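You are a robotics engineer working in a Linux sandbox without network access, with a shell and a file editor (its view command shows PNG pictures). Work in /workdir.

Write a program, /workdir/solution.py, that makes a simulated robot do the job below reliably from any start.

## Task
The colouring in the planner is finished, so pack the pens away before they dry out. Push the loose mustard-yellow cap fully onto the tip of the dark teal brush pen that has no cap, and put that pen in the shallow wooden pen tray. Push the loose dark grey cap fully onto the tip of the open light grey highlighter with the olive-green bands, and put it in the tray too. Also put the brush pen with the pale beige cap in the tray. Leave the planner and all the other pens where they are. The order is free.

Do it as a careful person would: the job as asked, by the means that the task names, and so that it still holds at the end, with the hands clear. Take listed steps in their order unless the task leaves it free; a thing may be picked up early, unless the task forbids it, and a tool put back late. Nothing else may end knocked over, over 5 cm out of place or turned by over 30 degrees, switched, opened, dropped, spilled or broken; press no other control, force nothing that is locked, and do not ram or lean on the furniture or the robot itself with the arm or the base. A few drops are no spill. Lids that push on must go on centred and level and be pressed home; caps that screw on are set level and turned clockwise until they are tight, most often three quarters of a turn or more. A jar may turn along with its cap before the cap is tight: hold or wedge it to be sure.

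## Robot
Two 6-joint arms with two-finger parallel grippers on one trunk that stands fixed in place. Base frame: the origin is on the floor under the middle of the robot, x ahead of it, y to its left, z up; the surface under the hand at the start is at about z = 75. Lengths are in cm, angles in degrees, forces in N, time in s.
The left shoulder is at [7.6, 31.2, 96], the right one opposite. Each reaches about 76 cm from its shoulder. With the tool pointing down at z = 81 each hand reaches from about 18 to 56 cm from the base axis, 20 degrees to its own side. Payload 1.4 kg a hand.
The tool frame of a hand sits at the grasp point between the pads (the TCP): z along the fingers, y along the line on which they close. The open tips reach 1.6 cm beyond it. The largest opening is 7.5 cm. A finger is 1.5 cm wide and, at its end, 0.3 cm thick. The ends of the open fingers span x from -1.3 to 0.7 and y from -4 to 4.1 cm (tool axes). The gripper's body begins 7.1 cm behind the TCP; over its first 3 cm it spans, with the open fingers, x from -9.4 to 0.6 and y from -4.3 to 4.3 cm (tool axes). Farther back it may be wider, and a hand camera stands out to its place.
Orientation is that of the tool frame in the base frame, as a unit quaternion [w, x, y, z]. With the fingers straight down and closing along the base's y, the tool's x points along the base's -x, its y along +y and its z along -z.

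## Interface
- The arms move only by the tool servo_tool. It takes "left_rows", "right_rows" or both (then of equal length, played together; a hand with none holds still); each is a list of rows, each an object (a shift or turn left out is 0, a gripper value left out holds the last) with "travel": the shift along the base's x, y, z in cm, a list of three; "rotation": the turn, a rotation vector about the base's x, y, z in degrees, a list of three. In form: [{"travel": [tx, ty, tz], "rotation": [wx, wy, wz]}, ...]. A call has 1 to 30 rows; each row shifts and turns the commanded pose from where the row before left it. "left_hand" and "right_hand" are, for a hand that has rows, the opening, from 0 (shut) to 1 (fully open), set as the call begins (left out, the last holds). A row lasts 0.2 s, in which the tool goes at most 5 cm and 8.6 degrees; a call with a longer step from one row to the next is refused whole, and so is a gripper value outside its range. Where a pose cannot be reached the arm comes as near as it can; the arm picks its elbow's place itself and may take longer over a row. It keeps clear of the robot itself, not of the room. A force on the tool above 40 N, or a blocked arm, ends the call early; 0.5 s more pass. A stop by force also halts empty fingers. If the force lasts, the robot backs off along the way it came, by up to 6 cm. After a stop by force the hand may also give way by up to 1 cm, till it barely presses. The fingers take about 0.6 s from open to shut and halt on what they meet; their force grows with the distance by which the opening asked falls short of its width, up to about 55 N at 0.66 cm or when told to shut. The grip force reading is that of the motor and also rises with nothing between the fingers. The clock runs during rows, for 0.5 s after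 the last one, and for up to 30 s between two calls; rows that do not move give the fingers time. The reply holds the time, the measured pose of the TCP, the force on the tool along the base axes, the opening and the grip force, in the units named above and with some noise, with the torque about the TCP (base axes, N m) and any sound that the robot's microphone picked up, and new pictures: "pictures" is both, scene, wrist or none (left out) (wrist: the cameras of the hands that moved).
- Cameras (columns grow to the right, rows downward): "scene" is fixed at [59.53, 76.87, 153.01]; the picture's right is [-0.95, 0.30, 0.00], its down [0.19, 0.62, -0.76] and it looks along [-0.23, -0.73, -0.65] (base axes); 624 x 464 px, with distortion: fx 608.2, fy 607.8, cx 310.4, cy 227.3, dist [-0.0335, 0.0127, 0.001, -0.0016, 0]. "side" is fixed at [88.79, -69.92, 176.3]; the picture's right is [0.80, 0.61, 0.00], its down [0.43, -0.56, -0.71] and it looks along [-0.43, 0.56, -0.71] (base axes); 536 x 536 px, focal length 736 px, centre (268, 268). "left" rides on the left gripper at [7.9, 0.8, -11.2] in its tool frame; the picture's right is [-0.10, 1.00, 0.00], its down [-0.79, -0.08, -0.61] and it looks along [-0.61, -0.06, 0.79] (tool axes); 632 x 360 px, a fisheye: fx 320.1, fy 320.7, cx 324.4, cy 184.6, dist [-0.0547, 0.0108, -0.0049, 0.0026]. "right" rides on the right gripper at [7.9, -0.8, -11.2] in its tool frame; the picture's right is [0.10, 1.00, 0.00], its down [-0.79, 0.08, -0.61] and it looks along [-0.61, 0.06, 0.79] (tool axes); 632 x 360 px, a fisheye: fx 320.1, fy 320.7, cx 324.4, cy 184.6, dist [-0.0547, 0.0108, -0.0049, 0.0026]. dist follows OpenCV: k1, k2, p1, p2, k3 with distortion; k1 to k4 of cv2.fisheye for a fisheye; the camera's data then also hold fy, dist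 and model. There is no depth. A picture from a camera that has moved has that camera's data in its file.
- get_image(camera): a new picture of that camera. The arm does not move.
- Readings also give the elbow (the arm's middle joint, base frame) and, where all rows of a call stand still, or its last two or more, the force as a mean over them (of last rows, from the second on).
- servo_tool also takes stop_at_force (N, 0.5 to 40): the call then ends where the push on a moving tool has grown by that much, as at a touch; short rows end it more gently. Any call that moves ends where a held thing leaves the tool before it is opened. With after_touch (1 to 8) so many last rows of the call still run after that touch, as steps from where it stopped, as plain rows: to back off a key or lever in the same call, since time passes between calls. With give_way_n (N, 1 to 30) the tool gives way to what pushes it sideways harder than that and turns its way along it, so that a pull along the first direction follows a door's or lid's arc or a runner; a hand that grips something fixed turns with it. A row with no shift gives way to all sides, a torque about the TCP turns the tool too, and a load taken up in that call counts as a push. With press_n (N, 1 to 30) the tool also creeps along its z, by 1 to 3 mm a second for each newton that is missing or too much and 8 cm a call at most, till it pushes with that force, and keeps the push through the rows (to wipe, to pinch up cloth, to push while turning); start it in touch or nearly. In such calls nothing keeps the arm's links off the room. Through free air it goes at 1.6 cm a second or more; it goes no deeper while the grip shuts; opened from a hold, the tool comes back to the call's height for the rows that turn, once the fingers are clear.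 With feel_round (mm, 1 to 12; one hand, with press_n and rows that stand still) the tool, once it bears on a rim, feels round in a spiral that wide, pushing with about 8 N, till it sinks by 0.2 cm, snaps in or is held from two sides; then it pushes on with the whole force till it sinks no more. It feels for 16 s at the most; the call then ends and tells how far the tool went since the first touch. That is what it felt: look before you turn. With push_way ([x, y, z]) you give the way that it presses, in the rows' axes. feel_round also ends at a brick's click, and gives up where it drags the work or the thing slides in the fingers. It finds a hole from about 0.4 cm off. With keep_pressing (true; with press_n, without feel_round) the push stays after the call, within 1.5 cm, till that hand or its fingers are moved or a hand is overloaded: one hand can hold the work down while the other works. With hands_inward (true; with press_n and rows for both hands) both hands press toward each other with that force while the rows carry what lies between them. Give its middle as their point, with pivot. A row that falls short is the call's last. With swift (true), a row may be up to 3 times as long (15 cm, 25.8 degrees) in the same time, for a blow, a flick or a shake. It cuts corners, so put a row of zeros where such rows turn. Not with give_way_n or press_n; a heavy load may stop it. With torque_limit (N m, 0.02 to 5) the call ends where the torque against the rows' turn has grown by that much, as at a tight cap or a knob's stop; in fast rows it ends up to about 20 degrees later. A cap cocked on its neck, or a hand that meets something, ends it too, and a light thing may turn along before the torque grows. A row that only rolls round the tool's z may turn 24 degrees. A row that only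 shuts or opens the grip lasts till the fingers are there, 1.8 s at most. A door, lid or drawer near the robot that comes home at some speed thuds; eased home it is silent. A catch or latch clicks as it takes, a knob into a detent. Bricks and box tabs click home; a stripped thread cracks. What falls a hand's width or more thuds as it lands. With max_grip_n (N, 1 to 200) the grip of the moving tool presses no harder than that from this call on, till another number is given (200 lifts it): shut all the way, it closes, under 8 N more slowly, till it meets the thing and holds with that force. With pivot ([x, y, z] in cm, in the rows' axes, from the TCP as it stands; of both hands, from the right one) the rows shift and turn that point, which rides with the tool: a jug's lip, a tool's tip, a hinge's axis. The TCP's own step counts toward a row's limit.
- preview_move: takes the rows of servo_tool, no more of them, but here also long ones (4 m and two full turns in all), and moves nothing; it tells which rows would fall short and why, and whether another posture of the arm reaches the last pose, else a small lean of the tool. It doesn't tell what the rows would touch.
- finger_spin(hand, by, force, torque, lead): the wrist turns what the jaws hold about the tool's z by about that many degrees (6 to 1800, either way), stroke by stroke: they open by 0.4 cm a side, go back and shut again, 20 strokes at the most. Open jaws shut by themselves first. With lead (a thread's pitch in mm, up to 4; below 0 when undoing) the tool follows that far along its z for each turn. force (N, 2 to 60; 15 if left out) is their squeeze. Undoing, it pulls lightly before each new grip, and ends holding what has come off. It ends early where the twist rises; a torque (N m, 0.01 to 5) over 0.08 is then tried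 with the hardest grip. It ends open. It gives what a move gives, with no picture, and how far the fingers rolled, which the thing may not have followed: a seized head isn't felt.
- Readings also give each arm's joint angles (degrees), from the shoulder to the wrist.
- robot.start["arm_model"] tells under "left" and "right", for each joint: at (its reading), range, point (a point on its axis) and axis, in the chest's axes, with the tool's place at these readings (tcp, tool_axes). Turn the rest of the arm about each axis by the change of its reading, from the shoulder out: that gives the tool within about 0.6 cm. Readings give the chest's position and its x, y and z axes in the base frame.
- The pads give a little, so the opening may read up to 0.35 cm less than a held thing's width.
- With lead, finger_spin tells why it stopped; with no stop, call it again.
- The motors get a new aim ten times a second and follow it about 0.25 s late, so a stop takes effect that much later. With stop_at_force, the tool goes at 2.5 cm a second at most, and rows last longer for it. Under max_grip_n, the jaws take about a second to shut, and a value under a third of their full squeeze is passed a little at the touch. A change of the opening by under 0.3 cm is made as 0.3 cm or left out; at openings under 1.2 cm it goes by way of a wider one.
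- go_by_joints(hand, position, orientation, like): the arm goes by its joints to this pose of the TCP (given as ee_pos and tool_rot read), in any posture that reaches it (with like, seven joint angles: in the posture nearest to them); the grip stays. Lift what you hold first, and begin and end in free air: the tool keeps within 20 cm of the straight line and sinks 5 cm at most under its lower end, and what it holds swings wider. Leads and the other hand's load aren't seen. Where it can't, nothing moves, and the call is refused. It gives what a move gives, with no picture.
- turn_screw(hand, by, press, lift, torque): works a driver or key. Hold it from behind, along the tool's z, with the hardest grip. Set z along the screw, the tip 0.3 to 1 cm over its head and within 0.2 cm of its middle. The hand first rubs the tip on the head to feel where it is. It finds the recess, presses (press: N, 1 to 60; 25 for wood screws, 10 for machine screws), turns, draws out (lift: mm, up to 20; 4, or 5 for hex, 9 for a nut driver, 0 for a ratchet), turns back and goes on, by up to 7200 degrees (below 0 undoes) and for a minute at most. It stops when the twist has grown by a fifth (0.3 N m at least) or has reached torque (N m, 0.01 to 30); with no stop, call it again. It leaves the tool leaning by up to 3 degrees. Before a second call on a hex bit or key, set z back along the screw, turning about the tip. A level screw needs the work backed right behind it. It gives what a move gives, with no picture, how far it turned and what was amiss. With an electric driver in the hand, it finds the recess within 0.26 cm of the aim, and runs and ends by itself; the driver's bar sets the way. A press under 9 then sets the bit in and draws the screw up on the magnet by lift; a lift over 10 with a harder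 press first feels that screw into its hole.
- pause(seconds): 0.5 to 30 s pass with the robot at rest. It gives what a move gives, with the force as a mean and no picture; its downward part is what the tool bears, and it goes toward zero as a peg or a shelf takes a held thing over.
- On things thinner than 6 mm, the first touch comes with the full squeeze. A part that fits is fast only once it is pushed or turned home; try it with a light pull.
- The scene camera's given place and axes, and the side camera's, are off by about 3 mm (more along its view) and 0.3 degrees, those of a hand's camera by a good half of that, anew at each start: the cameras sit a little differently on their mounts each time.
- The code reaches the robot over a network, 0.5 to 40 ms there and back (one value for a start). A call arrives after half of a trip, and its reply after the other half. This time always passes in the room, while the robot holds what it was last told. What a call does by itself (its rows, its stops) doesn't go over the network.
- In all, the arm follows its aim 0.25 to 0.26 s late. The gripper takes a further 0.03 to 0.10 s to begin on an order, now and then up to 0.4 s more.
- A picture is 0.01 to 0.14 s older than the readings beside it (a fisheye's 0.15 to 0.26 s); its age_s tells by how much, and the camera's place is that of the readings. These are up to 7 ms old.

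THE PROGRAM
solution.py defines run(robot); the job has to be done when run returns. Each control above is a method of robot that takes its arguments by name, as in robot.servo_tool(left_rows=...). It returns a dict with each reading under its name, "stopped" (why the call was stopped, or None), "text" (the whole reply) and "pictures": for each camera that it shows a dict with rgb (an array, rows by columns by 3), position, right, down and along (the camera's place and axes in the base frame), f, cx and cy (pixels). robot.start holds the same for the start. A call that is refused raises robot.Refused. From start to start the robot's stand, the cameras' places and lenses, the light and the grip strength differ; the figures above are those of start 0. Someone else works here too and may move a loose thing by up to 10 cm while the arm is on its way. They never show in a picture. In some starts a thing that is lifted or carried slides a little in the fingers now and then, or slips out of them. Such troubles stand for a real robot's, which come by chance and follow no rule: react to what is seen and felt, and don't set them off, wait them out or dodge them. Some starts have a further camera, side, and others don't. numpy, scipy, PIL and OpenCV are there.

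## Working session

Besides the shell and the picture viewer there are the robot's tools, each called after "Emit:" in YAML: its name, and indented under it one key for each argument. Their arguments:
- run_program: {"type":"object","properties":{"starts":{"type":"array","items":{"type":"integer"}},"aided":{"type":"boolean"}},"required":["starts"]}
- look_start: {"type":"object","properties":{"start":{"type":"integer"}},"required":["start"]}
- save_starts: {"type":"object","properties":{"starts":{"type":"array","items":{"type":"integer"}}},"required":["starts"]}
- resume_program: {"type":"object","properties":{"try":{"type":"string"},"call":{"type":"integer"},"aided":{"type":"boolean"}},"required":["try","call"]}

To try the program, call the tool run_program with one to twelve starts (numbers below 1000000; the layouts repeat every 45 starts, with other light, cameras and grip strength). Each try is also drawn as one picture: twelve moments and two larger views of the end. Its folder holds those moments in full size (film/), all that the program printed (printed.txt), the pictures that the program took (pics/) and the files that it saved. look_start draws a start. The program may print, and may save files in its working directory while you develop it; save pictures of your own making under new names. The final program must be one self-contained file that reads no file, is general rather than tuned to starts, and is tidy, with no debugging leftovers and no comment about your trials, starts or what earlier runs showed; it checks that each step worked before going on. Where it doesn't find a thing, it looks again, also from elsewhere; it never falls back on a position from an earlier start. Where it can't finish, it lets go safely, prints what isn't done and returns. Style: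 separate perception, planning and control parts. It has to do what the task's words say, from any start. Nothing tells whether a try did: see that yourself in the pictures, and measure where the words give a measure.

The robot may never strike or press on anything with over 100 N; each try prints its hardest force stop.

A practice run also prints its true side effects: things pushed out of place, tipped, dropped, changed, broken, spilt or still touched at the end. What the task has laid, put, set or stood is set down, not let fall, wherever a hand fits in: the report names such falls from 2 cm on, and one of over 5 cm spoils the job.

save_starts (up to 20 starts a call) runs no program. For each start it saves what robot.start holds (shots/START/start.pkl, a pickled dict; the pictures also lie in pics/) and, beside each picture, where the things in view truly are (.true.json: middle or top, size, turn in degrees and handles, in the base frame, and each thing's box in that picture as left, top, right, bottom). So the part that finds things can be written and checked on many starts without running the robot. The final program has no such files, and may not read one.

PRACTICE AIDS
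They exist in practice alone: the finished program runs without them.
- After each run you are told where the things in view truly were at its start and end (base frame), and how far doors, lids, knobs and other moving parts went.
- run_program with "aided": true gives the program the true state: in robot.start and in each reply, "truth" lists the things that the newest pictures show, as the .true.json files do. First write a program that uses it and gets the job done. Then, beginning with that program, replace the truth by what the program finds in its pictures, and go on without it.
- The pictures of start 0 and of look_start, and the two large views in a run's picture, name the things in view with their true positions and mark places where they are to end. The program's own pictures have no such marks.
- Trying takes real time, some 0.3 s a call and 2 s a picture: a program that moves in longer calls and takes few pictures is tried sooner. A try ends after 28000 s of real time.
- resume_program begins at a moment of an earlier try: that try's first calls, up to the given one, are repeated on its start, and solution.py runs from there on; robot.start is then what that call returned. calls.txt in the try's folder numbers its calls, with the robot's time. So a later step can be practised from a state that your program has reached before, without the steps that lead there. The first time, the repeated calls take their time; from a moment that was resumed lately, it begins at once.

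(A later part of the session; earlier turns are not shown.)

```bash
cd /workdir; cat src/c_things.py
```

```text
# ======================================================================
# Perception: pens, caps and the tray
# ======================================================================


def ramp(value, off, on):
    return np.clip((value - off) / (on - off), 0, 1)


def shade(tints, colour):
    """How well tints fit a named colour, from 0 to 1."""
    blue, green, light = np.moveaxis(tints, -1, 0)
    if colour == "warm":
        return ramp(blue, 0.6, 0.38)
    if colour == "wood":
        return ramp(blue, 0.27, 0.19) * ramp(blue, -0.42, -0.28) * ramp(green - 0.25 * blue, -0.14, -0.07) * ramp(light, -1, -0.8)
    if colour == "teal":
        return ramp(blue, 0.4, 0.65) * ramp(green, 0.22, 0.34) * ramp(light, 0.05, -0.12)
    if colour == "light":
        return ramp(blue, 0.4, 0.6) * ramp(green, 0.42, 0.34) * ramp(light, -0.6, -0.35) * ramp(light, 0.42, 0.3)
    if colour == "banded":
        return ramp(blue, 0.7, 0.45) * ramp(green, 0.08, 0.14) * ramp(light, -0.6, -0.35)
    if colour == "dark":
        return ramp(blue - 0.45 * light, 0.4, 0.6) * ramp(green - 0.35 * blue, 0.13, 0.07) * ramp(light, 0.0, -0.2)
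    if colour == "mustard":
        return ramp(blue, -0.1, -0.3)
    return ramp(blue, 0.16, 0.28) * ramp(blue, 0.62, 0.5) * ramp(green, -0.05, 0.02) * ramp(light, -0.35, -0.1)


def blend(views, points):
    """The views' tints at these points, the sharpest views counting most, and whether any view shows them."""
    total, weights = np.zeros(points.shape), np.full(points.shape[:-1], 1e-9)
    for view in views:
        pixels, coarse = view.project(points), view.coarseness(points)
        weight = view.sees(pixels) * (coarse < 0.35) / (coarse + 0.05) ** 4
        total += view.sample(view.tints, pixels) * weight[..., None]
        weights += weight
    return total / weights[..., None], weights > 1e-6


def likeness(rod, tints_at, least=0.0, unseen=0.0):
    """How well each of an array of places shows the rod's colours, with bare flanks.
    `tints_at` gives tints and visibility at points; a hidden part of the rod counts as `unseen`."""
    kind, score = rod.kind, np.ones(len(rod.front))
    flanks = [(0.2 * kind.length, 0.9 * kind.length, "warm", side * (kind.radius + 0.6)) for side in (-1, 1)]
    for first, last, colour, offset in [part + (0.0,) for part in kind.colours] + flanks:
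        alive = np.flatnonzero(score > least)
        if not len(alive):
            break
        points = Rod(kind, rod.front[alive], rod.way[alive]).along(np.linspace(first, last, 7))
        across = unit(np.cross(rod.way[alive], UP))[:, None]
        fits = []
        for shift in (-0.42, 0.0, 0.42) if colour == "mustard" else (offset,):
            tints, seen = tints_at(points + shift * across)
            fits.append(np.where(seen, shade(tints, colour), max(unseen, 0.7 * (colour in ("warm", "wood")))))
        score[alive] *= np.minimum(np.max(fits, 0).mean(1) / (0.4 if colour == "banded" else 0.85), 1)
    return score


def best_apart(rods, scores, least, count=6):
    """The best few of an array of places, no two of them alike."""
    chosen, scores = [], scores.copy()
    while len(chosen) < count and len(scores) and scores.max() > least:
        near = (norm(rods.front - rods.front[scores.argmax()]) < 2.5) & (rods.way @ rods.way[scores.argmax()] > 0.8)
        top = near & (scores > 0.9 * scores.max())
        chosen.append(Rod(rods.kind, rods.front[top].mean(0), unit(rods.way[top].mean(0))))
        scores[near] = 0
    return chosen


def upright_likeness(rod, views):
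    """How well each of an array of places shows a standing cap, with bare table on both its sides."""
    total, weights = np.zeros(len(rod.front)), np.full(len(rod.front), 1e-9)
    points = rod.along(np.linspace(0.5, rod.kind.length - 0.1, 5))
    for view in views if len(points) else ():
        across = unit(np.cross(points - view.eye, UP)) * (rod.kind.radius + 0.75)
        pixels = view.project(np.stack([points, points + across, points - across]))
        tints = view.sample(view.tints, pixels)
        weight = view.sees(pixels).all((0, 2)) / (view.coarseness(rod.front) + 0.05) ** 2
        total += weight * shade(tints[0], rod.kind.colours[0][2]).mean(1) * shade(tints[1:], "wood").mean(2).prod(0)
        weights += weight
    return total / weights


SCAN_STEP = 0.025


def scan(view, kind, centres, ways, reach):
    """The steps from wood toward the kind's colour along lines through the centres; NaN where the view shows none."""
    offsets = np.arange(-reach - 0.4, reach + 0.41, SCAN_STEP)
    pixels = view.project(centres[:, None] + offsets[:, None] * ways[:, None])
    blur = np.clip(0.6 / np.median(norm(np.diff(pixels, axis=1))), 2.0, 5.0)
    blue = view.sample(view.tints, pixels) @ [1.0, 0.0, -kind.darkness]
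    steps = 3.5 * blur * ndimage.gaussian_filter1d(blue, blur, axis=1, order=1)
    return offsets, np.where(ndimage.minimum_filter1d(view.sees(pixels), 9, axis=1), steps, np.nan)


def centre_of_step(offsets, steps, near):
    weights = np.maximum(np.nan_to_num(steps), 0) ** 2 * (np.abs(offsets - near[:, None]) < 0.17) + 1e-12
    return (weights * offsets).sum(1) / weights.sum(1)


def outline_cues(rod, view, reach, start):
    """Where the view shows the rod's middle line: (place on the rod, normal, offset along it) for each
    station at which both edges show, and the number of stations in view."""
    stations = np.array([(s, np.interp(s, (a, b), (ra, rb)), sign) for a, b, ra, rb, sign in rod.kind.outline
                         for s in np.arange(a, b + 0.01, 0.2) if s >= start])
    back, radius, sign = stations.T
    centres = rod.at(back)
    normals = unit(np.cross(centres - view.eye, rod.way))
    offsets, lead = scan(view, rod.kind, centres - radius[:, None] * normals, normals, reach)
    _, trail = scan(view, rod.kind, centres + radius[:, None] * normals, normals, reach)
    lead, trail = lead * sign[:, None], -trail * sign[:, None]
    shown = ~np.isnan(lead + trail)[:, len(offsets) // 2] & (angle_between(centres - view.eye, rod.way) % 168 > 12)
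    both = np.nan_to_num(np.minimum(ndimage.maximum_filter1d(np.nan_to_num(lead), 5, axis=1),
                                    ndimage.maximum_filter1d(np.nan_to_num(trail), 5, axis=1)))
    both *= np.abs(offsets) <= reach
    near = offsets[both.argmax(1)]
    found = (centre_of_step(offsets, lead, near) + centre_of_step(offsets, trail, near)) / 2
    good = shown & (both.max(1) > 0.16)
    return back[good], normals[good], found[good], shown.sum()


def step_cues(rod, view, reach, start):
    """Where the view shows the rod's ends and colour borders, in the form that outline_cues gives."""
    back, radius, sign, end = np.array([step for step in rod.kind.steps if step[0] >= start], float).T
    sight = unit(rod.at(back) - view.eye)
    sideways = unit(np.cross(sight, rod.way))
    facing = unit(np.cross(sideways, rod.way))
    facing *= -np.sign(dot(facing, sight))[:, None]
    face_shows = (end > 0) & ((sight @ rod.way < 0) == (back < 1))
    points = rod.at(back) + facing * np.where(face_shows, -radius, radius)[:, None]
    normals = unit(rod.way - sight * (sight @ rod.way)[:, None])
    slant = normals @ rod.way
    steps = 0
    for share in (-0.35, 0.0, 0.35):
        offsets, line = scan(view, rod.kind, points + share * radius[:, None] * sideways, normals, reach)
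        steps = steps - line * sign[:, None] / 3
    shifts = offsets[np.abs(offsets) <= reach]
    together = sum(np.interp(shifts * k, offsets, np.clip(np.nan_to_num(line), -0.3, 0.8)) for k, line in zip(slant, steps))
    near = shifts[np.argmax(together - 0.1 * (shifts / reach) ** 2)] * slant
    found = centre_of_step(offsets, steps, near)
    strength = np.array([np.interp(at, offsets, line) for at, line in zip(found, steps)])
    good = np.nan_to_num(strength) > 0.2
    return back[good], normals[good], found[good]


@dataclass
class Fit:
    """A rod as the views show it: the share of its visible outline that was found, that outline's length
    in each view, and the number of ends and borders that fix it lengthwise."""

    rod: Rod
    support: float
    lengths: np.ndarray
    anchors: int

    @property
    def good(self):
        return self.support > 0.5 and self.lengths.sum() > 0.5 and self.anchors > 0


def fit_rod(rod, views, pivot, across, spread, reach=0.8, start=0.0):
    """Refine a rod's place.  `spread` is the doubt about the given one at `pivot` (back from the front):
    lengthwise, along `across` and square to both in cm, then of its direction those two ways in degrees."""
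    across = unit(across - rod.way * (across @ rod.way))
    frame = np.array([rod.way, across, np.cross(rod.way, across)])
    spread = np.r_[spread[:3], np.radians(spread[3:])]
    origin, state = rod.at(pivot), np.zeros(5)
    for sideways, lengthwise in ((reach, 1.6 * reach), (0.6 * reach, 1.6 * reach), (0.25, 0.4), (0.2, 0.25)):
        cues, shown = [], 0
        for number, view in enumerate(views):
            *line, count = outline_cues(rod, view, sideways, start)
            shown += count
            for found, mark, error in ((line, number, 2.0), (step_cues(rod, view, lengthwise, start), -1, 1.0)):
                error *= 0.012 + 0.2 * norm(origin - view.eye) / view.lens[0, 0]
                cues += [(back, *normal, offset, error, mark) for back, normal, offset in zip(*found)]
        if not cues:
            return Fit(rod, 0.0, np.zeros(len(views)), 0)
        cues = np.array(cues)
        normals, (offsets, errors, marks) = cues[:, 1:4] @ frame.T, cues[:, 4:].T
        slope = np.c_[normals, normals[:, 1:] * (pivot - cues[:, :1])]
        wanted = offsets + slope @ state
        for tolerance in sideways * np.array([2, 1, 0.5, 0.25, 0.2]):
            trust = 1 / errors**2 / (1 + ((wanted - slope @ state) / max(tolerance, 0.07)) ** 2) ** 2
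            state = np.linalg.solve((slope.T * trust) @ slope + np.diag(spread**-2), (slope.T * trust) @ wanted)
        way = unit(np.r_[1, state[3:]] @ frame)
        rod = Rod(rod.kind, origin + state[:3] @ frame + pivot * way, way)
    agree = np.abs(wanted - slope @ state) < np.where(marks < 0, 0.25, 0.08 + errors)
    lengths = 0.2 * np.array([(agree & (marks == number)).sum() for number in range(len(views))])
    return Fit(rod, min((agree & (marks >= 0)).sum() / max(shown, 1), 1.0), lengths, int((agree & (marks < 0)).sum()))


def fit_resting(rod, views, level=True, reach=0.8):
    """Refine a rod at rest.  Unless it is known to be `level`, its height and slope are found too."""
    if rod.standing:
        return fit_rod(rod, views, 0.0, direction(0), (0.02, 1, 1, 0.1, 0.1), reach)
    height, slope = (0.002, 0.01) if level else (0.7, 4)
    return fit_rod(rod, views, rod.kind.length / 2, np.cross(rod.way, UP), (1.5, 1, height, 8, slope), reach)


def fit_held(held, tcp, tool, views, reach=1.0):
    """Refine a rod that the pads hold; it may have slid along itself or swung between them."""
    doubt = (1.0, 0.06, 0.2, 0.7, 3.0) if len(views) == 1 else (1.0, 0.2, 0.4, 1.5, 4.0)
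    return fit_rod(held.carried(tcp, tool), views, held.pad_place, tool[:, 1], doubt, reach)


def is_bare(view, place):
    """Whether the view shows nothing but wood where a rod is to lie."""
    points = place.spine(15)[:, None] + np.array([-0.5, 0.0, 0.5])[:, None] * unit(np.cross(place.way, UP))
    tints, seen = blend([view], points)
    return ((shade(tints, "warm") < 0.5) & seen).sum() < 4


def find_rim(views, guess, reach, swing):
    """The tray near a guess, by the light stripe of its rim, and how plainly its second faintest side shows."""
    step, best = 0.1, (-np.inf, guess, 0.0)
    half = np.round((Tray.INNER + Tray.WALL / 2) / step).astype(int)
    span = int(reach / step)
    along, across = np.meshgrid(*[np.arange(-n - span - 8, n + span + 9) * step for n in half], indexing="ij")
    for heading in guess.heading + swing:
        frame = Tray(guess.middle, heading)
        points = frame.point(along, across, Tray.RIM_Z)
        ridges, weights = np.zeros((2,) + along.shape), np.zeros(along.shape)
        for view in views:
            pixels = view.project(points)
            tints = view.sample(view.tints, pixels)
            light = tints[..., 2]
            weight = ndimage.minimum_filter(view.sees(pixels), 11) / (view.coarseness(points) + 0.1) ** 2
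            for axis in (0, 1):
                top, side = ndimage.uniform_filter1d(light, 4, axis, origin=0), ndimage.uniform_filter1d(light, 3, axis)
                top = (top + np.roll(top, -1, axis)) / 2
                rises = np.clip([top - np.roll(side, shift, axis) for shift in (-4, 4)], -0.2, 0.35)
                ridges[axis] += weight * rises.mean(0) * shade(tints, "warm")
            weights += weight
        sums, counts = [], []
        for axis in (0, 1):
            for store, raster in ((sums, ridges[axis] / (weights + 1e-9)), (counts, (weights > 0) * 1.0)):
                line = ndimage.uniform_filter1d(raster, 2 * half[1 - axis] - 9, 1 - axis)
                for sign in (-1, 1):
                    i, j = half + 8 + sign * half * np.eye(2, dtype=int)[axis]
                    store.append(line[i:i + 2 * span + 1, j:j + 2 * span + 1])
        score = np.sum(sums, 0)
        cell = np.unravel_index(score.argmax(), score.shape)
        if score[cell] > best[0]:
            plain = np.sort([s[cell] / max(c[cell], 0.15) for s, c in zip(sums, counts)])[1]
            best = score[cell], Tray(frame.point(*((np.array(cell) - span) * step), 0)[:2], heading), plain
    return best[1:]


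def points_forward(rod, views):
    """Whether an open pen shows slimmer at its supposed tip than at its other end."""
    first, last, slim, full, _ = rod.kind.outline[0]
    if full - slim < 0.1:
        return True
    back = np.r_[np.linspace(first, last, 5), rod.kind.length - 0.3 - np.linspace(0, 1, 5)]
    tints, seen = blend(views, rod.at(back)[:, None] + np.linspace(-0.7, 0.7, 15)[:, None] * np.cross(rod.way, UP))
    bulk = np.clip(tints[..., 0], 0, 1).sum(1)
    return not seen.all() or bulk[:5].mean() < bulk[5:].mean()


SURE = 0.25


def recognise(rod, views):
    """A resting rod refined by the views, and how surely they show it there, from 0 to 1.
    One view is taken for a close look at a known thing: it need not show all of it, and tells nothing of its height."""
    close = len(views) == 1
    fit = fit_resting(rod, views, close)
    if not fit.good or not points_forward(fit.rod, views):
        return fit.rod, 0.0
    if rod.standing:
        return fit.rod, fit.support * upright_likeness(fit.rod.as_array, views)[0]
    return fit.rod, fit.support * likeness(fit.rod.as_array, lambda points: blend(views, points), unseen=0.85 * close)[0]


class TableMap:
    """What a set of views shows at the height of a lying pen."""

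    HEIGHT = TABLE_Z + 0.6

    def __init__(self, views):
        self.views, self.plan = views, Plan(0.2)
        self.tints, self.seen = blend(views, self.plan.points(self.HEIGHT))
        wood = ndimage.binary_opening((shade(self.tints, "wood") > 0.5) & self.seen, np.ones((5, 5)))
        patches, _ = ndimage.label(wood)
        self.bare = wood & (np.bincount(patches.ravel())[patches] * self.plan.step**2 > 40)
        self.on_table = ndimage.distance_transform_edt(~self.bare) * self.plan.step < 1.6

    def tints_at(self, points):
        return self.plan.lookup(self.tints, points), self.plan.lookup(self.seen, points)

    def lying(self, kind, allowed):
        """Rough places at which a thing of this kind may lie."""
        first, last, colour = kind.colours[0]
        seeds = self.plan.points(self.HEIGHT)[(shade(self.tints, colour) > 0.6) & self.seen & allowed]
        seeds = seeds[::len(seeds) // 6000 + 1]
        ways = direction(np.arange(0, 360, 2 if kind.length > 10 else 6))
        fronts = seeds[:, None] + ways * (first + last) / 2
        rods = Rod(kind, fronts.reshape(-1, 3), np.tile(ways, (len(seeds), 1)))
        likely = shade(self.tints_at(rods.at(first))[0], colour) * shade(self.tints_at(rods.at(last))[0], colour) > 0.1
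        rods = Rod(kind, rods.front[likely], rods.way[likely])
        return best_apart(rods, likeness(rods, self.tints_at, 0.2), 0.2)

    def standing(self, kind, allowed):
        """Rough places at which a cap of this kind may stand on its mouth."""
        tops = self.plan.points(TABLE_Z + kind.length - 0.2)
        tints, seen = blend(self.views, tops)
        fronts = tops[(shade(tints, kind.colours[0][2]) > 0.4) & seen & allowed] - (kind.length - 0.2) * UP
        rods = Rod(kind, fronts, np.tile(DOWN, (len(fronts), 1)))
        return best_apart(rods, upright_likeness(rods, self.views), 0.2)

    def find(self, kind, tray):
        """The likeliest thing of this kind outside the tray's own row of pens, and how surely it is one."""
        allowed = self.on_table & ~tray.taken(self.plan.xy)
        guesses = self.lying(kind, allowed) + (self.standing(kind, allowed) if kind is GREY_CAP else [])
        found = [recognise(guess, self.views) for guess in guesses]
        return max(found, key=lambda entry: entry[1], default=(None, 0.0))

    def find_tray(self):
        """The tray, found from the row of teal pens in it, or None."""
        teal = shade(self.tints, "teal") * self.seen
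        cell = np.unravel_index(ndimage.gaussian_filter(teal, 4 / self.plan.step).argmax(), teal.shape)
        row = np.r_[self.plan.xy[cell], Tray.RIM_Z]
        gx, gy = np.gradient(ndimage.gaussian_filter(teal, 1)) * (norm(self.plan.xy - row[:2]) < 6)
        heading = np.degrees(np.arctan2(-2 * (gx * gy).sum(), (gy**2 - gx**2).sum())) / 2
        views = sorted(self.views, key=lambda view: view.coarseness(row) + 1 - view.sees(view.project(row)))[:4]
        tray, _ = find_rim(views, Tray(row[:2], heading), 8.0, np.arange(-3, 3.1, 1.5))
        tray, plain = find_rim(views, tray, 0.6, np.arange(-1.5, 1.6, 0.5))
        if plain < 0.06:
            return None
        if tray.local(row)[1] < 0:
            tray.heading += 180
        across = np.arange(-Tray.INNER[1], Tray.INNER[1], 0.1)
        points = tray.point(np.linspace(-6, 2, 17)[:, None], across, Tray.FLOOR_Z + 0.5)
        pens = shade(blend(views, points)[0], "teal").mean(0) > 0.5
        tray.edge = across[pens.argmax()] - 0.1
        return tray


class Scene:
    """What is known of the table: the tray, the job's things that are at rest, and the room among the others."""

    def __init__(self):
        self.tray, self.rods, self.plan = None, {}, Plan(0.2)
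        self.bare = np.zeros(self.plan.shape, bool)
        self.spacing = np.zeros(self.plan.shape)

    def update(self, table, kinds):
        """Take in a new map, and seek the things of these kinds in it."""
        tray = table.find_tray()
        if tray is not None:
            self.move_tray(tray)
        if self.tray is None:
            return
        found, sure = [], []
        for kind in kinds:
            again = recognise(self.rods[kind], table.views) if kind in self.rods else (None, 0.0)
            found.append(again if again[1] > SURE else table.find(kind, self.tray))
        for rod, sureness in sorted(found, key=lambda entry: -entry[1]):
            if sureness > SURE and all(other.distance(rod.middle) > 0 for other in sure):
                self.rods[rod.kind] = self.settled(rod, table.views)
                sure.append(rod)
        points = self.plan.points(TABLE_Z)
        self.bare = np.where(table.seen, table.bare, self.bare) | (self.tray.inside(points) > -1.2)
        for rod in self.rods.values():
            self.bare |= rod.distance(points) < (3.0 if rod.standing else 0.85)
        self.spacing = ndimage.distance_transform_edt(self.bare) * self.plan.step

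    def settled(self, rod, views):
        """The rod refitted as lying level, unless something props it up."""
        inside, height = self.tray.inside(rod.spine()), self.floor(rod.middle) + rod.kind.radius
        if rod.standing or rod.middle[2] > height + 0.75 or (inside.min() < -0.2 and inside.max() > -Tray.WALL):
            return rod
        return fit_resting(Rod(rod.kind, np.r_[rod.front[:2], height], unit(rod.way * [1, 1, 0])), views).rod

    def move_tray(self, tray):
        """Note where the tray now is; what lay in it has gone along."""
        if self.tray is not None:
            tray.edge = self.tray.edge
            for kind, rod in self.rods.items():
                if self.tray.inside(rod.middle) > 0:
                    self.rods[kind] = rod.in_hand(*self.tray.frame).carried(*tray.frame)
        self.tray = tray

    def floor(self, points):
        return np.where(self.tray.inside(points) > 0, Tray.FLOOR_Z, TABLE_Z)

    def room(self, points, ignoring=None):
        """The level distance from each point to the nearest thing, wall or edge."""
        inside = self.tray.inside(points)
        within = np.minimum(inside, self.tray.edge - self.tray.local(points)[..., 1])
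        room = np.where(inside > 0, within, np.minimum(self.plan.lookup(self.spacing, points), -inside - Tray.WALL))
        for kind, rod in self.rods.items():
            if kind is not ignoring:
                room = np.minimum(room, rod.distance(points))
        return room

    def packed(self, kind):
        rod = self.rods.get(kind)
        return rod is not None and self.tray.inside(rod.spine()).min() > -0.15 and rod.spine()[:, 2].max() < Tray.RIM_Z
```

```bash
cd /workdir; cat src/d_planning.py src/e_control.py
```

```text
# ======================================================================
# Planning
# ======================================================================

HOVER = 4.3
CLEAR_Z = TABLE_Z + 4.4
TIP_X, TIP_Z = 0.72, 1.57
PICK_ROLLS = np.array([-10.0, 0.0, 10.0])
PUT_ROLLS = np.array([-15.0, -8.0, 0.0, 8.0, 15.0])
REGRIP_COST = 4.0


def holding_pose(held, rod, roll):
    """The TCP and tool axes that bring a rod in the hand to this place, with the hand rolled about it."""
    fingers = unit(UP - held.way * held.way[2])
    tool = hand_axes(rod.way, roll) @ np.array([held.way, np.cross(fingers, held.way), fingers])
    return rod.front - tool @ held.front, tool


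def to_base(tcp, tool, points):
    return tcp[..., None, :] + points @ np.swapaxes(tool, -1, -2)


def fingertips(tcp, tool, opening):
    return to_base(tcp, tool, np.transpose(grid([-TIP_X, TIP_X], np.array([-1, 1]) * (opening / 2 + 0.15), [TIP_Z])))


def lowest(tcp, tool, held, opening):
    """The height of the lowest point of a hand and its load."""
    low = (to_base(tcp, tool, HAND_BALLS[:, :3])[..., 2] - HAND_BALLS[:, 3]).min(-1)
    low = np.minimum(low, fingertips(tcp, tool, opening)[..., 2].min(-1))
    return low if held is None else np.minimum(low, held.carried(tcp, tool).spine(2)[..., 2].min(-1) - held.kind.radius)


def figure(kin, q, held):
    """Centres and radii of balls round an arm and its load."""
    if held is None:
        return kin.body(q), BODY_RADII
    return np.concatenate([kin.body(q), held.carried(*kin.pose(q)).spine(9)], -2), np.r_[BODY_RADII, np.full(9, 0.8)]


def gap_between(centres, radii, others, other_radii):
    gaps = norm(centres[..., :, None, :] - others[..., None, :, :]) - radii[:, None] - other_radii
    return gaps.min((-1, -2))


def gap_to_room(scene, centres, radii, ignoring=None):
    """How far balls stay from the robot's platform and from caps that stand upright."""
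    gaps = norm(np.maximum(np.maximum(PLATFORM[0] - centres, centres - PLATFORM[1]), 0))
    for rod in scene.rods.values():
        if rod.standing and rod.kind is not ignoring:
            gaps = np.minimum(gaps, norm(centres - rod.at(rod.kind.length - 0.5)) - 1.2)
    return (gaps - radii).min(-1)


def penalty(value, least, weight):
    """A cost that rises as a margin shrinks, and is endless below the least one allowed."""
    return np.where(value > least, weight / np.maximum(value, least), np.inf)


def posture_cost(scene, kin, tcp, tool, ignoring):
    """How near each pose comes to the arm's limits and to the room; endless if it cannot be taken."""
    margin = np.minimum(kin.margin(kin.joints(tcp, tool)), kin.margin(kin.joints(tcp + HOVER * UP, tool)))
    cost, fine = np.full(margin.shape, np.inf), margin > 3
    balls = HAND_BALLS[FINGER_BALLS:]
    centres = to_base(tcp[fine], tool[fine], balls[:, :3])
    above = (centres[..., 2] - balls[:, 3]).min(-1) - Tray.RIM_Z
    beside = np.minimum(*[gap_to_room(scene, centres + lift * UP, balls[:, 3], ignoring) for lift in (0, HOVER)])
    cost[fine] = penalty(margin[fine], 3, 8) + penalty(np.minimum(above, beside), 0.6, 1)
    return cost


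def reach(scene, kin, held, places, rolls):
    """For a rod in the hand and each of an array of resting places: the cost, the TCP and the tool axes."""
    if places.standing:
        rolls = np.arange(-180.0, 180, 10)
    tcp, tool = holding_pose(held, Rod(held.kind, places.front[:, None], places.way[:, None]), rolls)
    cost = posture_cost(scene, kin, tcp, tool, held.kind) + (0 if places.standing else (rolls / 15) ** 2)
    best = np.arange(len(cost)), cost.argmin(1)
    room = np.maximum(scene.room(places.at(held.pad_place), held.kind), 0.2)
    return cost[best] + 1 / room + 10 * np.maximum(1.3 - room, 0), tcp[best], tool[best]


def resting_places(scene, kind, middles, ways):
    """Places for a lying rod, and the least room along each."""
    middles = middles * [1, 1, 0] + (scene.floor(middles) + kind.radius)[:, None] * UP
    places = Rod(kind, middles + ways * kind.length / 2, ways)
    return places, scene.room(places.spine(int(kind.length) + 1), kind).min(1)


def staging_places(scene, rod, upright):
    """Free places at which to put a thing down for another grip, and a cost for each."""
    kind = rod.kind
    x, y, heading = grid(np.arange(20, 52, 2), np.arange(-38, 39, 2), [0] if upright else np.arange(0, 360, 20))
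    if upright:
        places = Rod(kind, np.c_[x, y, np.full(len(x), TABLE_Z)], np.tile(DOWN, (len(x), 1)))
        room = np.where(scene.tray.inside(places.front) < 0, scene.room(places.front, kind) - 1.5, 0)
    else:
        places, room = resting_places(scene, kind, np.c_[x, y, 0 * x], direction(heading))
    cost = penalty(np.minimum(room, 4), 1.7, 4) + 0.02 * norm(places.middle - rod.middle) + 3 * upright
    free = np.isfinite(cost)
    return places.pick(free), cost[free]


def tray_places(scene, kind):
    """Free places for a pen in the tray, and a cost for each that spreads three pens evenly."""
    tray, wall = scene.tray, -Tray.INNER[1]
    slots = wall + (tray.edge - wall) * np.array([0.22, 0.5, 0.78])
    slack = np.clip(Tray.INNER[0] - kind.length / 2 - 1.5, 0, 2)
    along, across, sense = grid(np.unique([-slack, 0, slack]), np.linspace(slots[0] - 0.7, slots[2] + 0.7, 21), [-1, 1])
    places, _ = resting_places(scene, kind, tray.point(along, across, 0), sense[:, None] * tray.axes[0])
    room = scene.room(places.along(np.linspace(2.5, kind.length - 2.5, 7)), kind).min(1)
    return places, penalty(room, 0.9, 1) + 3 * np.abs(across[:, None] - slots).min(1) + 0.1 * np.abs(along)


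@dataclass
class Hold:
    """A way to take a thing: the arm, the thing's place in the hand, and a cost for the hand's lean."""

    arm: object
    held: Rod
    cost: float


def holds_for(arms, kind, upright):
    """The holds worth trying."""
    for arm in arms:
        if upright:
            for lean in (50, 60):
                way = direction(0, lean)
                yield Hold(arm, Rod(kind, 0.8 * UP + (kind.length - 0.55) * way, way), (lean - 50) / 20)
            continue
        backs = {kind.grip, kind.length / 2} | ({0.7 * kind.length} if kind.length > 10 else set())
        for back, sense, lean in zip(*grid(sorted(backs), [1, -1], [-33, -24, -12, 0, 12])):
            way = direction(0, lean)
            depth = TIP_Z + (TIP_X * abs(way[2]) - kind.radius) / way[0]
            yield Hold(arm, Rod(kind, depth * UP + back * sense * way, sense * way), (lean / 30) ** 2)


def capping_cost(held, pair):
    """How well a hold suits pushing the cap on: the front must be free, and on the camera's side of the hand."""
    back = held.pad_place
    least, most = (pair.depth + 0.95, held.kind.grip + 2.5) if held.kind is pair.pen else (1.9, held.kind.length)
    fits = held.kind in (pair.pen, pair.cap) and held.way[0] > 0 and least < back < most
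    return 2 * abs(back - held.kind.grip) if fits else np.inf


@dataclass
class Step:
    """The next hold for a thing.  With `places` it is to be put down again; `onward` is the cost from each."""

    cost: float
    hold: Hold
    places: Rod = None
    onward: np.ndarray = None


class Routes:
    """What it costs to take a resting thing with each hold, where it is and at each place where it could be put."""

    def __init__(self, scene, arms, rod):
        self.scene, self.holds = scene, list(holds_for(arms, rod.kind, rod.standing))
        self.places, self.place_cost = staging_places(scene, rod, rod.standing)
        self.now = self.costs(rod.as_array)[:, 0] + [hold.cost for hold in self.holds]
        self.staged = None

    def costs(self, places):
        return np.array([reach(self.scene, hold.arm.kin, hold.held, places, PICK_ROLLS)[0] for hold in self.holds])

    def best(self, wish):
        """The first step of the cheapest route to a hold, each of which `wish` gives a cost."""
        goal = value = np.array([wish(hold) for hold in self.holds])
        onward = None
        if (self.now + goal).min() > REGRIP_COST + 2 and len(self.place_cost):
            if self.staged is None:
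                self.staged = self.costs(self.places)
            leaning = np.array([hold.cost for hold in self.holds])
            for _ in range(2):
                onward = (self.staged + (value + leaning)[:, None]).min(0) + self.place_cost + REGRIP_COST
                value = np.minimum(goal, (self.staged + onward).min(1))
        best = (self.now + value).argmin()
        staging = (self.places, onward) if value[best] < goal[best] else ()
        return Step(self.now[best] + value[best], self.holds[best], *staging)


MEETING_ROLLS = np.arange(-70.0, 71, 10)
PUSH = 15.0
STAND_OFF = 2.5


@dataclass
class Meeting:
    """Where pen and cap are brought together: the pen's tip, its direction, and the rolls of both hands.
    The pen's hand has role 0, the cap's has role 1."""

    tip: np.ndarray
    way: np.ndarray
    rolls: tuple

    def push(self, role):
        return self.way * (1 - 2 * role)

    def pose(self, held, role, gap=0.0):
        """A hand's pose with its load's front this far short of the meeting point."""
        return holding_pose(held, Rod(held.kind, self.tip - gap * self.push(role), self.push(role)), self.rolls[role])


def pushing_cost(scene, arm, meeting, role, gap):
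    """The cost of each of an array of meetings for one arm: its limits, the strain of the push,
    the height, and whether its camera sees the meeting against bare wood."""
    kin, (tcp, tool) = arm.kin, meeting.pose(arm.held, role, gap)
    q = kin.joints(tcp, tool)
    cost = np.full(q.shape[:-1], np.inf)
    fine = (kin.margin(q) > 5) & (kin.margin(kin.joints(*meeting.pose(arm.held, role, STAND_OFF * role))) > 4)
    tcp, tool, q = tcp[fine], tool[fine], q[fine]
    way, tip = (np.broadcast_to(v, fine.shape + (3,))[fine] for v in (meeting.push(role), meeting.tip))
    strain = kin.strain(q, PUSH * way, tip)
    eye = to_base(tcp + gap * way, tool, np.array([[7.9, 0, -11.2]]))
    rays = tip[:, None] + np.array([-4.0, -2, 0, 2, 4])[:, None] * way[:, None] - eye
    behind = eye + rays * (TABLE_Z - eye[..., 2:]) / np.minimum(rays[..., 2:], -1e-3)
    cost[fine] = (posture_cost(scene, kin, tcp, tool, None) + penalty(kin.margin(q + 1.3 * strain), 1, 4)
                  + penalty(lowest(tcp, tool, arm.held, 3.0) - Tray.RIM_Z, 1.0, 1)
                  + (np.abs(strain).max(-1) / 13) ** 4 + np.clip(1.5 - scene.room(behind), 0, 1.5).sum(-1))
    return cost


def plan_meetings(scene, arms, pair):
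    """Meetings for the pen's arm and the cap's arm, the best first."""
    x, y, z, heading, rise = grid(np.arange(22, 47, 3), np.arange(-30, 31, 3), TABLE_Z + np.array([4.6, 7]),
                                  np.arange(0, 360, 15), [-15, 0, 15])
    free = scene.room(np.c_[x, y, z]) > 2.5
    tips, ways, gaps = np.c_[x, y, z][free], direction(heading, rise)[free], (0.0, -pair.depth)
    everywhere = Meeting(tips[:, None], ways[:, None], (MEETING_ROLLS,) * 2)
    costs = [pushing_cost(scene, arm, everywhere, role, gaps[role]) for role, arm in enumerate(arms)]

    sample = Meeting(np.zeros(3), direction(0), (MEETING_ROLLS[:, None], MEETING_ROLLS[None]))
    hands = [to_base(*sample.pose(arm.held, role, gaps[role]), HAND_BALLS[:, :3]) for role, arm in enumerate(arms)]
    apart = np.abs(MEETING_ROLLS[:, None] + MEETING_ROLLS)
    together = penalty(gap_between(hands[0], HAND_BALLS[:, 3], hands[1], HAND_BALLS[:, 3]), 0.3, 1)
    together += np.where(apart >= 50, ((apart - 90) / 25) ** 2, np.inf)

    usable = np.flatnonzero(np.isfinite(costs[0].min(1) + costs[1].min(1)))
    total = (costs[0] + 0.3 * (tips[:, 2:] - TABLE_Z))[usable, :, None] + costs[1][usable, None] + together
    for index in np.argsort(total, axis=None)[:3000]:
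        place, first, second = np.unravel_index(index, total.shape)
        meeting = Meeting(tips[usable[place]], ways[usable[place]], (MEETING_ROLLS[first], MEETING_ROLLS[second]))
        if np.isfinite(total.flat[index]) and arms_stay_apart(arms, meeting, gaps):
            yield meeting


def arms_stay_apart(arms, meeting, gaps):
    """Whether the arms keep clear of each other at a meeting, and so do the poses that they aim for in the push."""
    bodies = []
    for role, arm in enumerate(arms):
        q = arm.kin.joints(*meeting.pose(arm.held, role, gaps[role]))
        strain = arm.kin.strain(q, PUSH * meeting.push(role), meeting.tip)
        bodies.append(arm.kin.body(q + np.array([0, 0.6, 1.2])[:, None] * strain)[:, FINGER_BALLS:])
    radii = BODY_RADII[FINGER_BALLS:]
    return (gap_between(bodies[0], radii, bodies[1], radii) > [1.0, 0.0, -0.5]).all()


DETOURS = sorted(np.transpose(grid([0, 3, 6, 10, -4], [0, 2.5, 6, 11], [0, 6, 12])), key=lambda d: np.abs(d) @ [1, 2, 1])


def plan_path(scene, arm, other, goal):
    """Joint angles that lead an arm to `goal` above the things on the table, or None.  The joints turn evenly,
    on a detour outward, upward or to the arm's own side where something is in the way."""
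    kin = arm.kin
    length = max(np.abs(goal - arm.q).max() / 6, norm(kin.pose(goal)[0] - arm.pose[0]) / 2.5)
    share = np.linspace(0, 1, int(length) + 3)[:, None]
    plain, tool = kin.pose(arm.q + share * (goal - arm.q))
    ways = np.stack(np.broadcast_arrays(unit((plain - kin.foot) * [1, 1, 0]), UP, [0, arm.sign, 0]), -1)
    obstacle = figure(other.kin, other.q, other.held)
    for detour in DETOURS:
        tcp = plain + np.sin(np.pi * share) * (ways @ detour)
        tcp[:, 2] += np.maximum(CLEAR_Z - lowest(tcp, tool, arm.held, arm.opening), 0)
        path = kin.joints(tcp, tool)
        balls = figure(kin, path, arm.held)
        slack = np.array([gap_to_room(scene, *balls) - 1.2, gap_between(*balls, *obstacle) - 2.5, kin.margin(path) / 3 - 1])
        if (slack.min(1) >= np.minimum(slack[:, [0, -1]].min(1) - 0.1, 0)).all():
            return np.vstack([path, goal])
    return None


# ======================================================================
# Control
# ======================================================================

FULL_OPENING = 7.5
DRAG = np.array([0.28, 0.62, 0.31, 0.3, 0.32, 0.28])  # by which friction keeps each joint behind its aim


class Trouble(Exception):
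    """A step did not work out; the table has to be looked at again."""


class Arm:
    """One arm: its measured joint angles `q`, its commanded ones `aim`, and the rod that it holds, in tool axes.
    A joint comes to rest short of its aim by `bias`, and by `drag` against the way that it moved."""

    def __init__(self, start, side):
        self.side, self.sign = side, 1 if side == "left" else -1
        self.kin, self.held = Kinematics(start, side), None
        self.read(start)
        self.aim, self.bias, self.drag = self.q, np.zeros(6), DRAG

    def read(self, reply):
        tool = Rotation.from_quat(np.roll(reply[self.side + "_tool_rot"], -1)).as_matrix()
        self.q = self.kin.read_joints(np.array(reply[self.side + "_ee_pos"]), tool)
        self.opening = reply[self.side + "_grip_width"]

    @property
    def pose(self):
        return self.kin.pose(self.q)

    @property
    def load(self):
        return self.held.carried(*self.pose)

    @property
    def grips(self):
        return -0.45 < self.opening - 2 * self.held.kind.radius < 0.55

    def learn(self, goal, way):
        self.bias = np.clip(self.bias + 0.55 * (goal - self.q), -1.5, 1.5)
        self.drag = np.clip(self.drag + 0.2 * (goal - self.q) * way, 0.7 * DRAG, 1.5 * DRAG)

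    def rows(self, path, pace):
        """Servo rows that take the commanded pose through these joint angles, each within a pace and a swing."""
        tcps, tools, _, _ = self.kin.chain(np.vstack([self.aim, path]))
        rows = []
        for shift, spin in zip(np.diff(tcps, axis=0), turn_vector(tools[1:] @ np.swapaxes(tools[:-1], 1, 2))):
            count = int(max(norm(shift) / pace, norm(spin) / 7.5)) + 1
            rows += [{"travel": (shift / count).tolist(), "rotation": (spin / count).tolist()}] * count
        return rows


class Rig:
    """Both arms' motions and cameras."""

    def __init__(self, robot, scene):
        self.robot, self.scene, self.heard = robot, scene, []
        self.arms = Arm(robot.start, "left"), Arm(robot.start, "right")

    def other(self, arm):
        return self.arms[arm is self.arms[0]]

    def read(self, reply):
        for arm in self.arms:
            arm.read(reply)
        return reply

    def play(self, paths, pace=3.5, rest=2, opening=None):
        """Run the arms' commanded poses along their paths together."""
        rows = {arm: arm.rows(path, pace) for arm, path in paths.items()}
        total = max(map(len, rows.values())) + rest
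        for first in range(0, total, 30):
            call = {arm.side + "_rows": (own + [{}] * total)[first:min(first + 30, total)] for arm, own in rows.items()}
            if opening is not None:
                call.update({arm.side + "_hand": opening / FULL_OPENING for arm in paths})
            try:
                reply = self.read(self.robot.servo_tool(**call))
            except self.robot.Refused as refusal:
                reply = {"stopped": str(refusal)}
            self.heard += str(reply.get("heard") or "").split()
            if reply["stopped"] or "out of reach" in reply["text"]:
                for arm in paths:
                    arm.aim = arm.q
                raise Trouble(f"a move was cut short: {reply['stopped'] or 'out of reach'}")
        for arm, path in paths.items():
            arm.aim = path[-1]

    def check_grips(self):
        """Make sure that whatever is meant to be held still is."""
        lost = [arm for arm in self.arms if arm.held and not arm.grips]
        names = " and the ".join(arm.held.kind.name for arm in lost)
        for arm in lost:
            arm.held = None
        if lost:
            raise Trouble(f"the {names} is not between the fingers")

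    def set_fingers(self, arm, opening):
        self.play({arm: [arm.aim]}, rest=3, opening=opening)

    def travel(self, arm, tcp, tool, opening=None):
        """Bring a hand to a pose over the things on the table."""
        goal = arm.kin.joints(tcp, tool)
        path = plan_path(self.scene, arm, self.other(arm), goal) if arm.kin.margin(goal) > 0 else None
        if path is None:
            raise Trouble(f"the {arm.side} hand has no free way")
        self.play({arm: path}, opening=opening)
        self.check_grips()
        if np.abs(arm.q - goal).max() > 5:
            raise Trouble(f"the {arm.side} hand fell short")

    def glide(self, arm, tcp, tool, tries=1, tolerance=0.06, opening=None):
        """Move a hand straight to a pose, aiming each joint beyond its friction.  Gives how far off it ends."""
        for _ in range(tries):
            start, attitude = arm.pose
            share = np.linspace(0, 1, int(norm(tcp - start) / 0.8) + 2)[:, None]
            path = arm.kin.joints(start + share * (tcp - start), turn(share * turn_vector(tool @ attitude.T)) @ attitude)
            if arm.kin.margin(path[-1]) < 0:
                raise Trouble(f"the {arm.side} hand is at the end of its reach")
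            way = np.sign(path[-1] - arm.q) * (np.abs(path[-1] - arm.q) > 0.04)
            aims = path + way * arm.drag
            self.play({arm: np.vstack([aims, *[aims[-1]] * 3, path[-1]]) + arm.bias}, rest=0, opening=opening)
            arm.learn(path[-1], way)
            self.check_grips()
            if norm(arm.pose[0] - tcp) < tolerance:
                break
        return arm.pose[0] - tcp

    def shift(self, arm, by, opening=None):
        tcp, tool = arm.pose
        return self.glide(arm, tcp + by, tool, opening=opening)

    def stand_by(self, arm):
        """Take a hand out of the other's way, to its own side; a load stays low over the table."""
        tcp, tool = np.array([31.0, 42.0 * arm.sign, TABLE_Z + 18]), hand_axes(direction(180 + 10 * arm.sign))
        if arm.held:
            tcp[2] += CLEAR_Z - lowest(tcp, tool, arm.held, arm.opening)
        if norm(arm.pose[0] - tcp) > 2:
            self.travel(arm, tcp, tool)

    def look(self, *arms):
        """New views from these hands' cameras, each with the other arm masked."""
        reply = self.read(self.robot.servo_tool(**{arm.side + "_rows": [{}] for arm in arms}, pictures="wrist"))
        self.check_grips()
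        views = [View(reply["pictures"][arm.side], arm.kin, arm.q, arm.opening) for arm in arms]
        for view, other in zip(views, map(self.other, arms)):
            view.hide_fingers(*other.pose, other.opening, 6)
            view.hide_balls(other.kin.body(other.q)[FINGER_BALLS:], BODY_RADII[FINGER_BALLS:])
        return views
```

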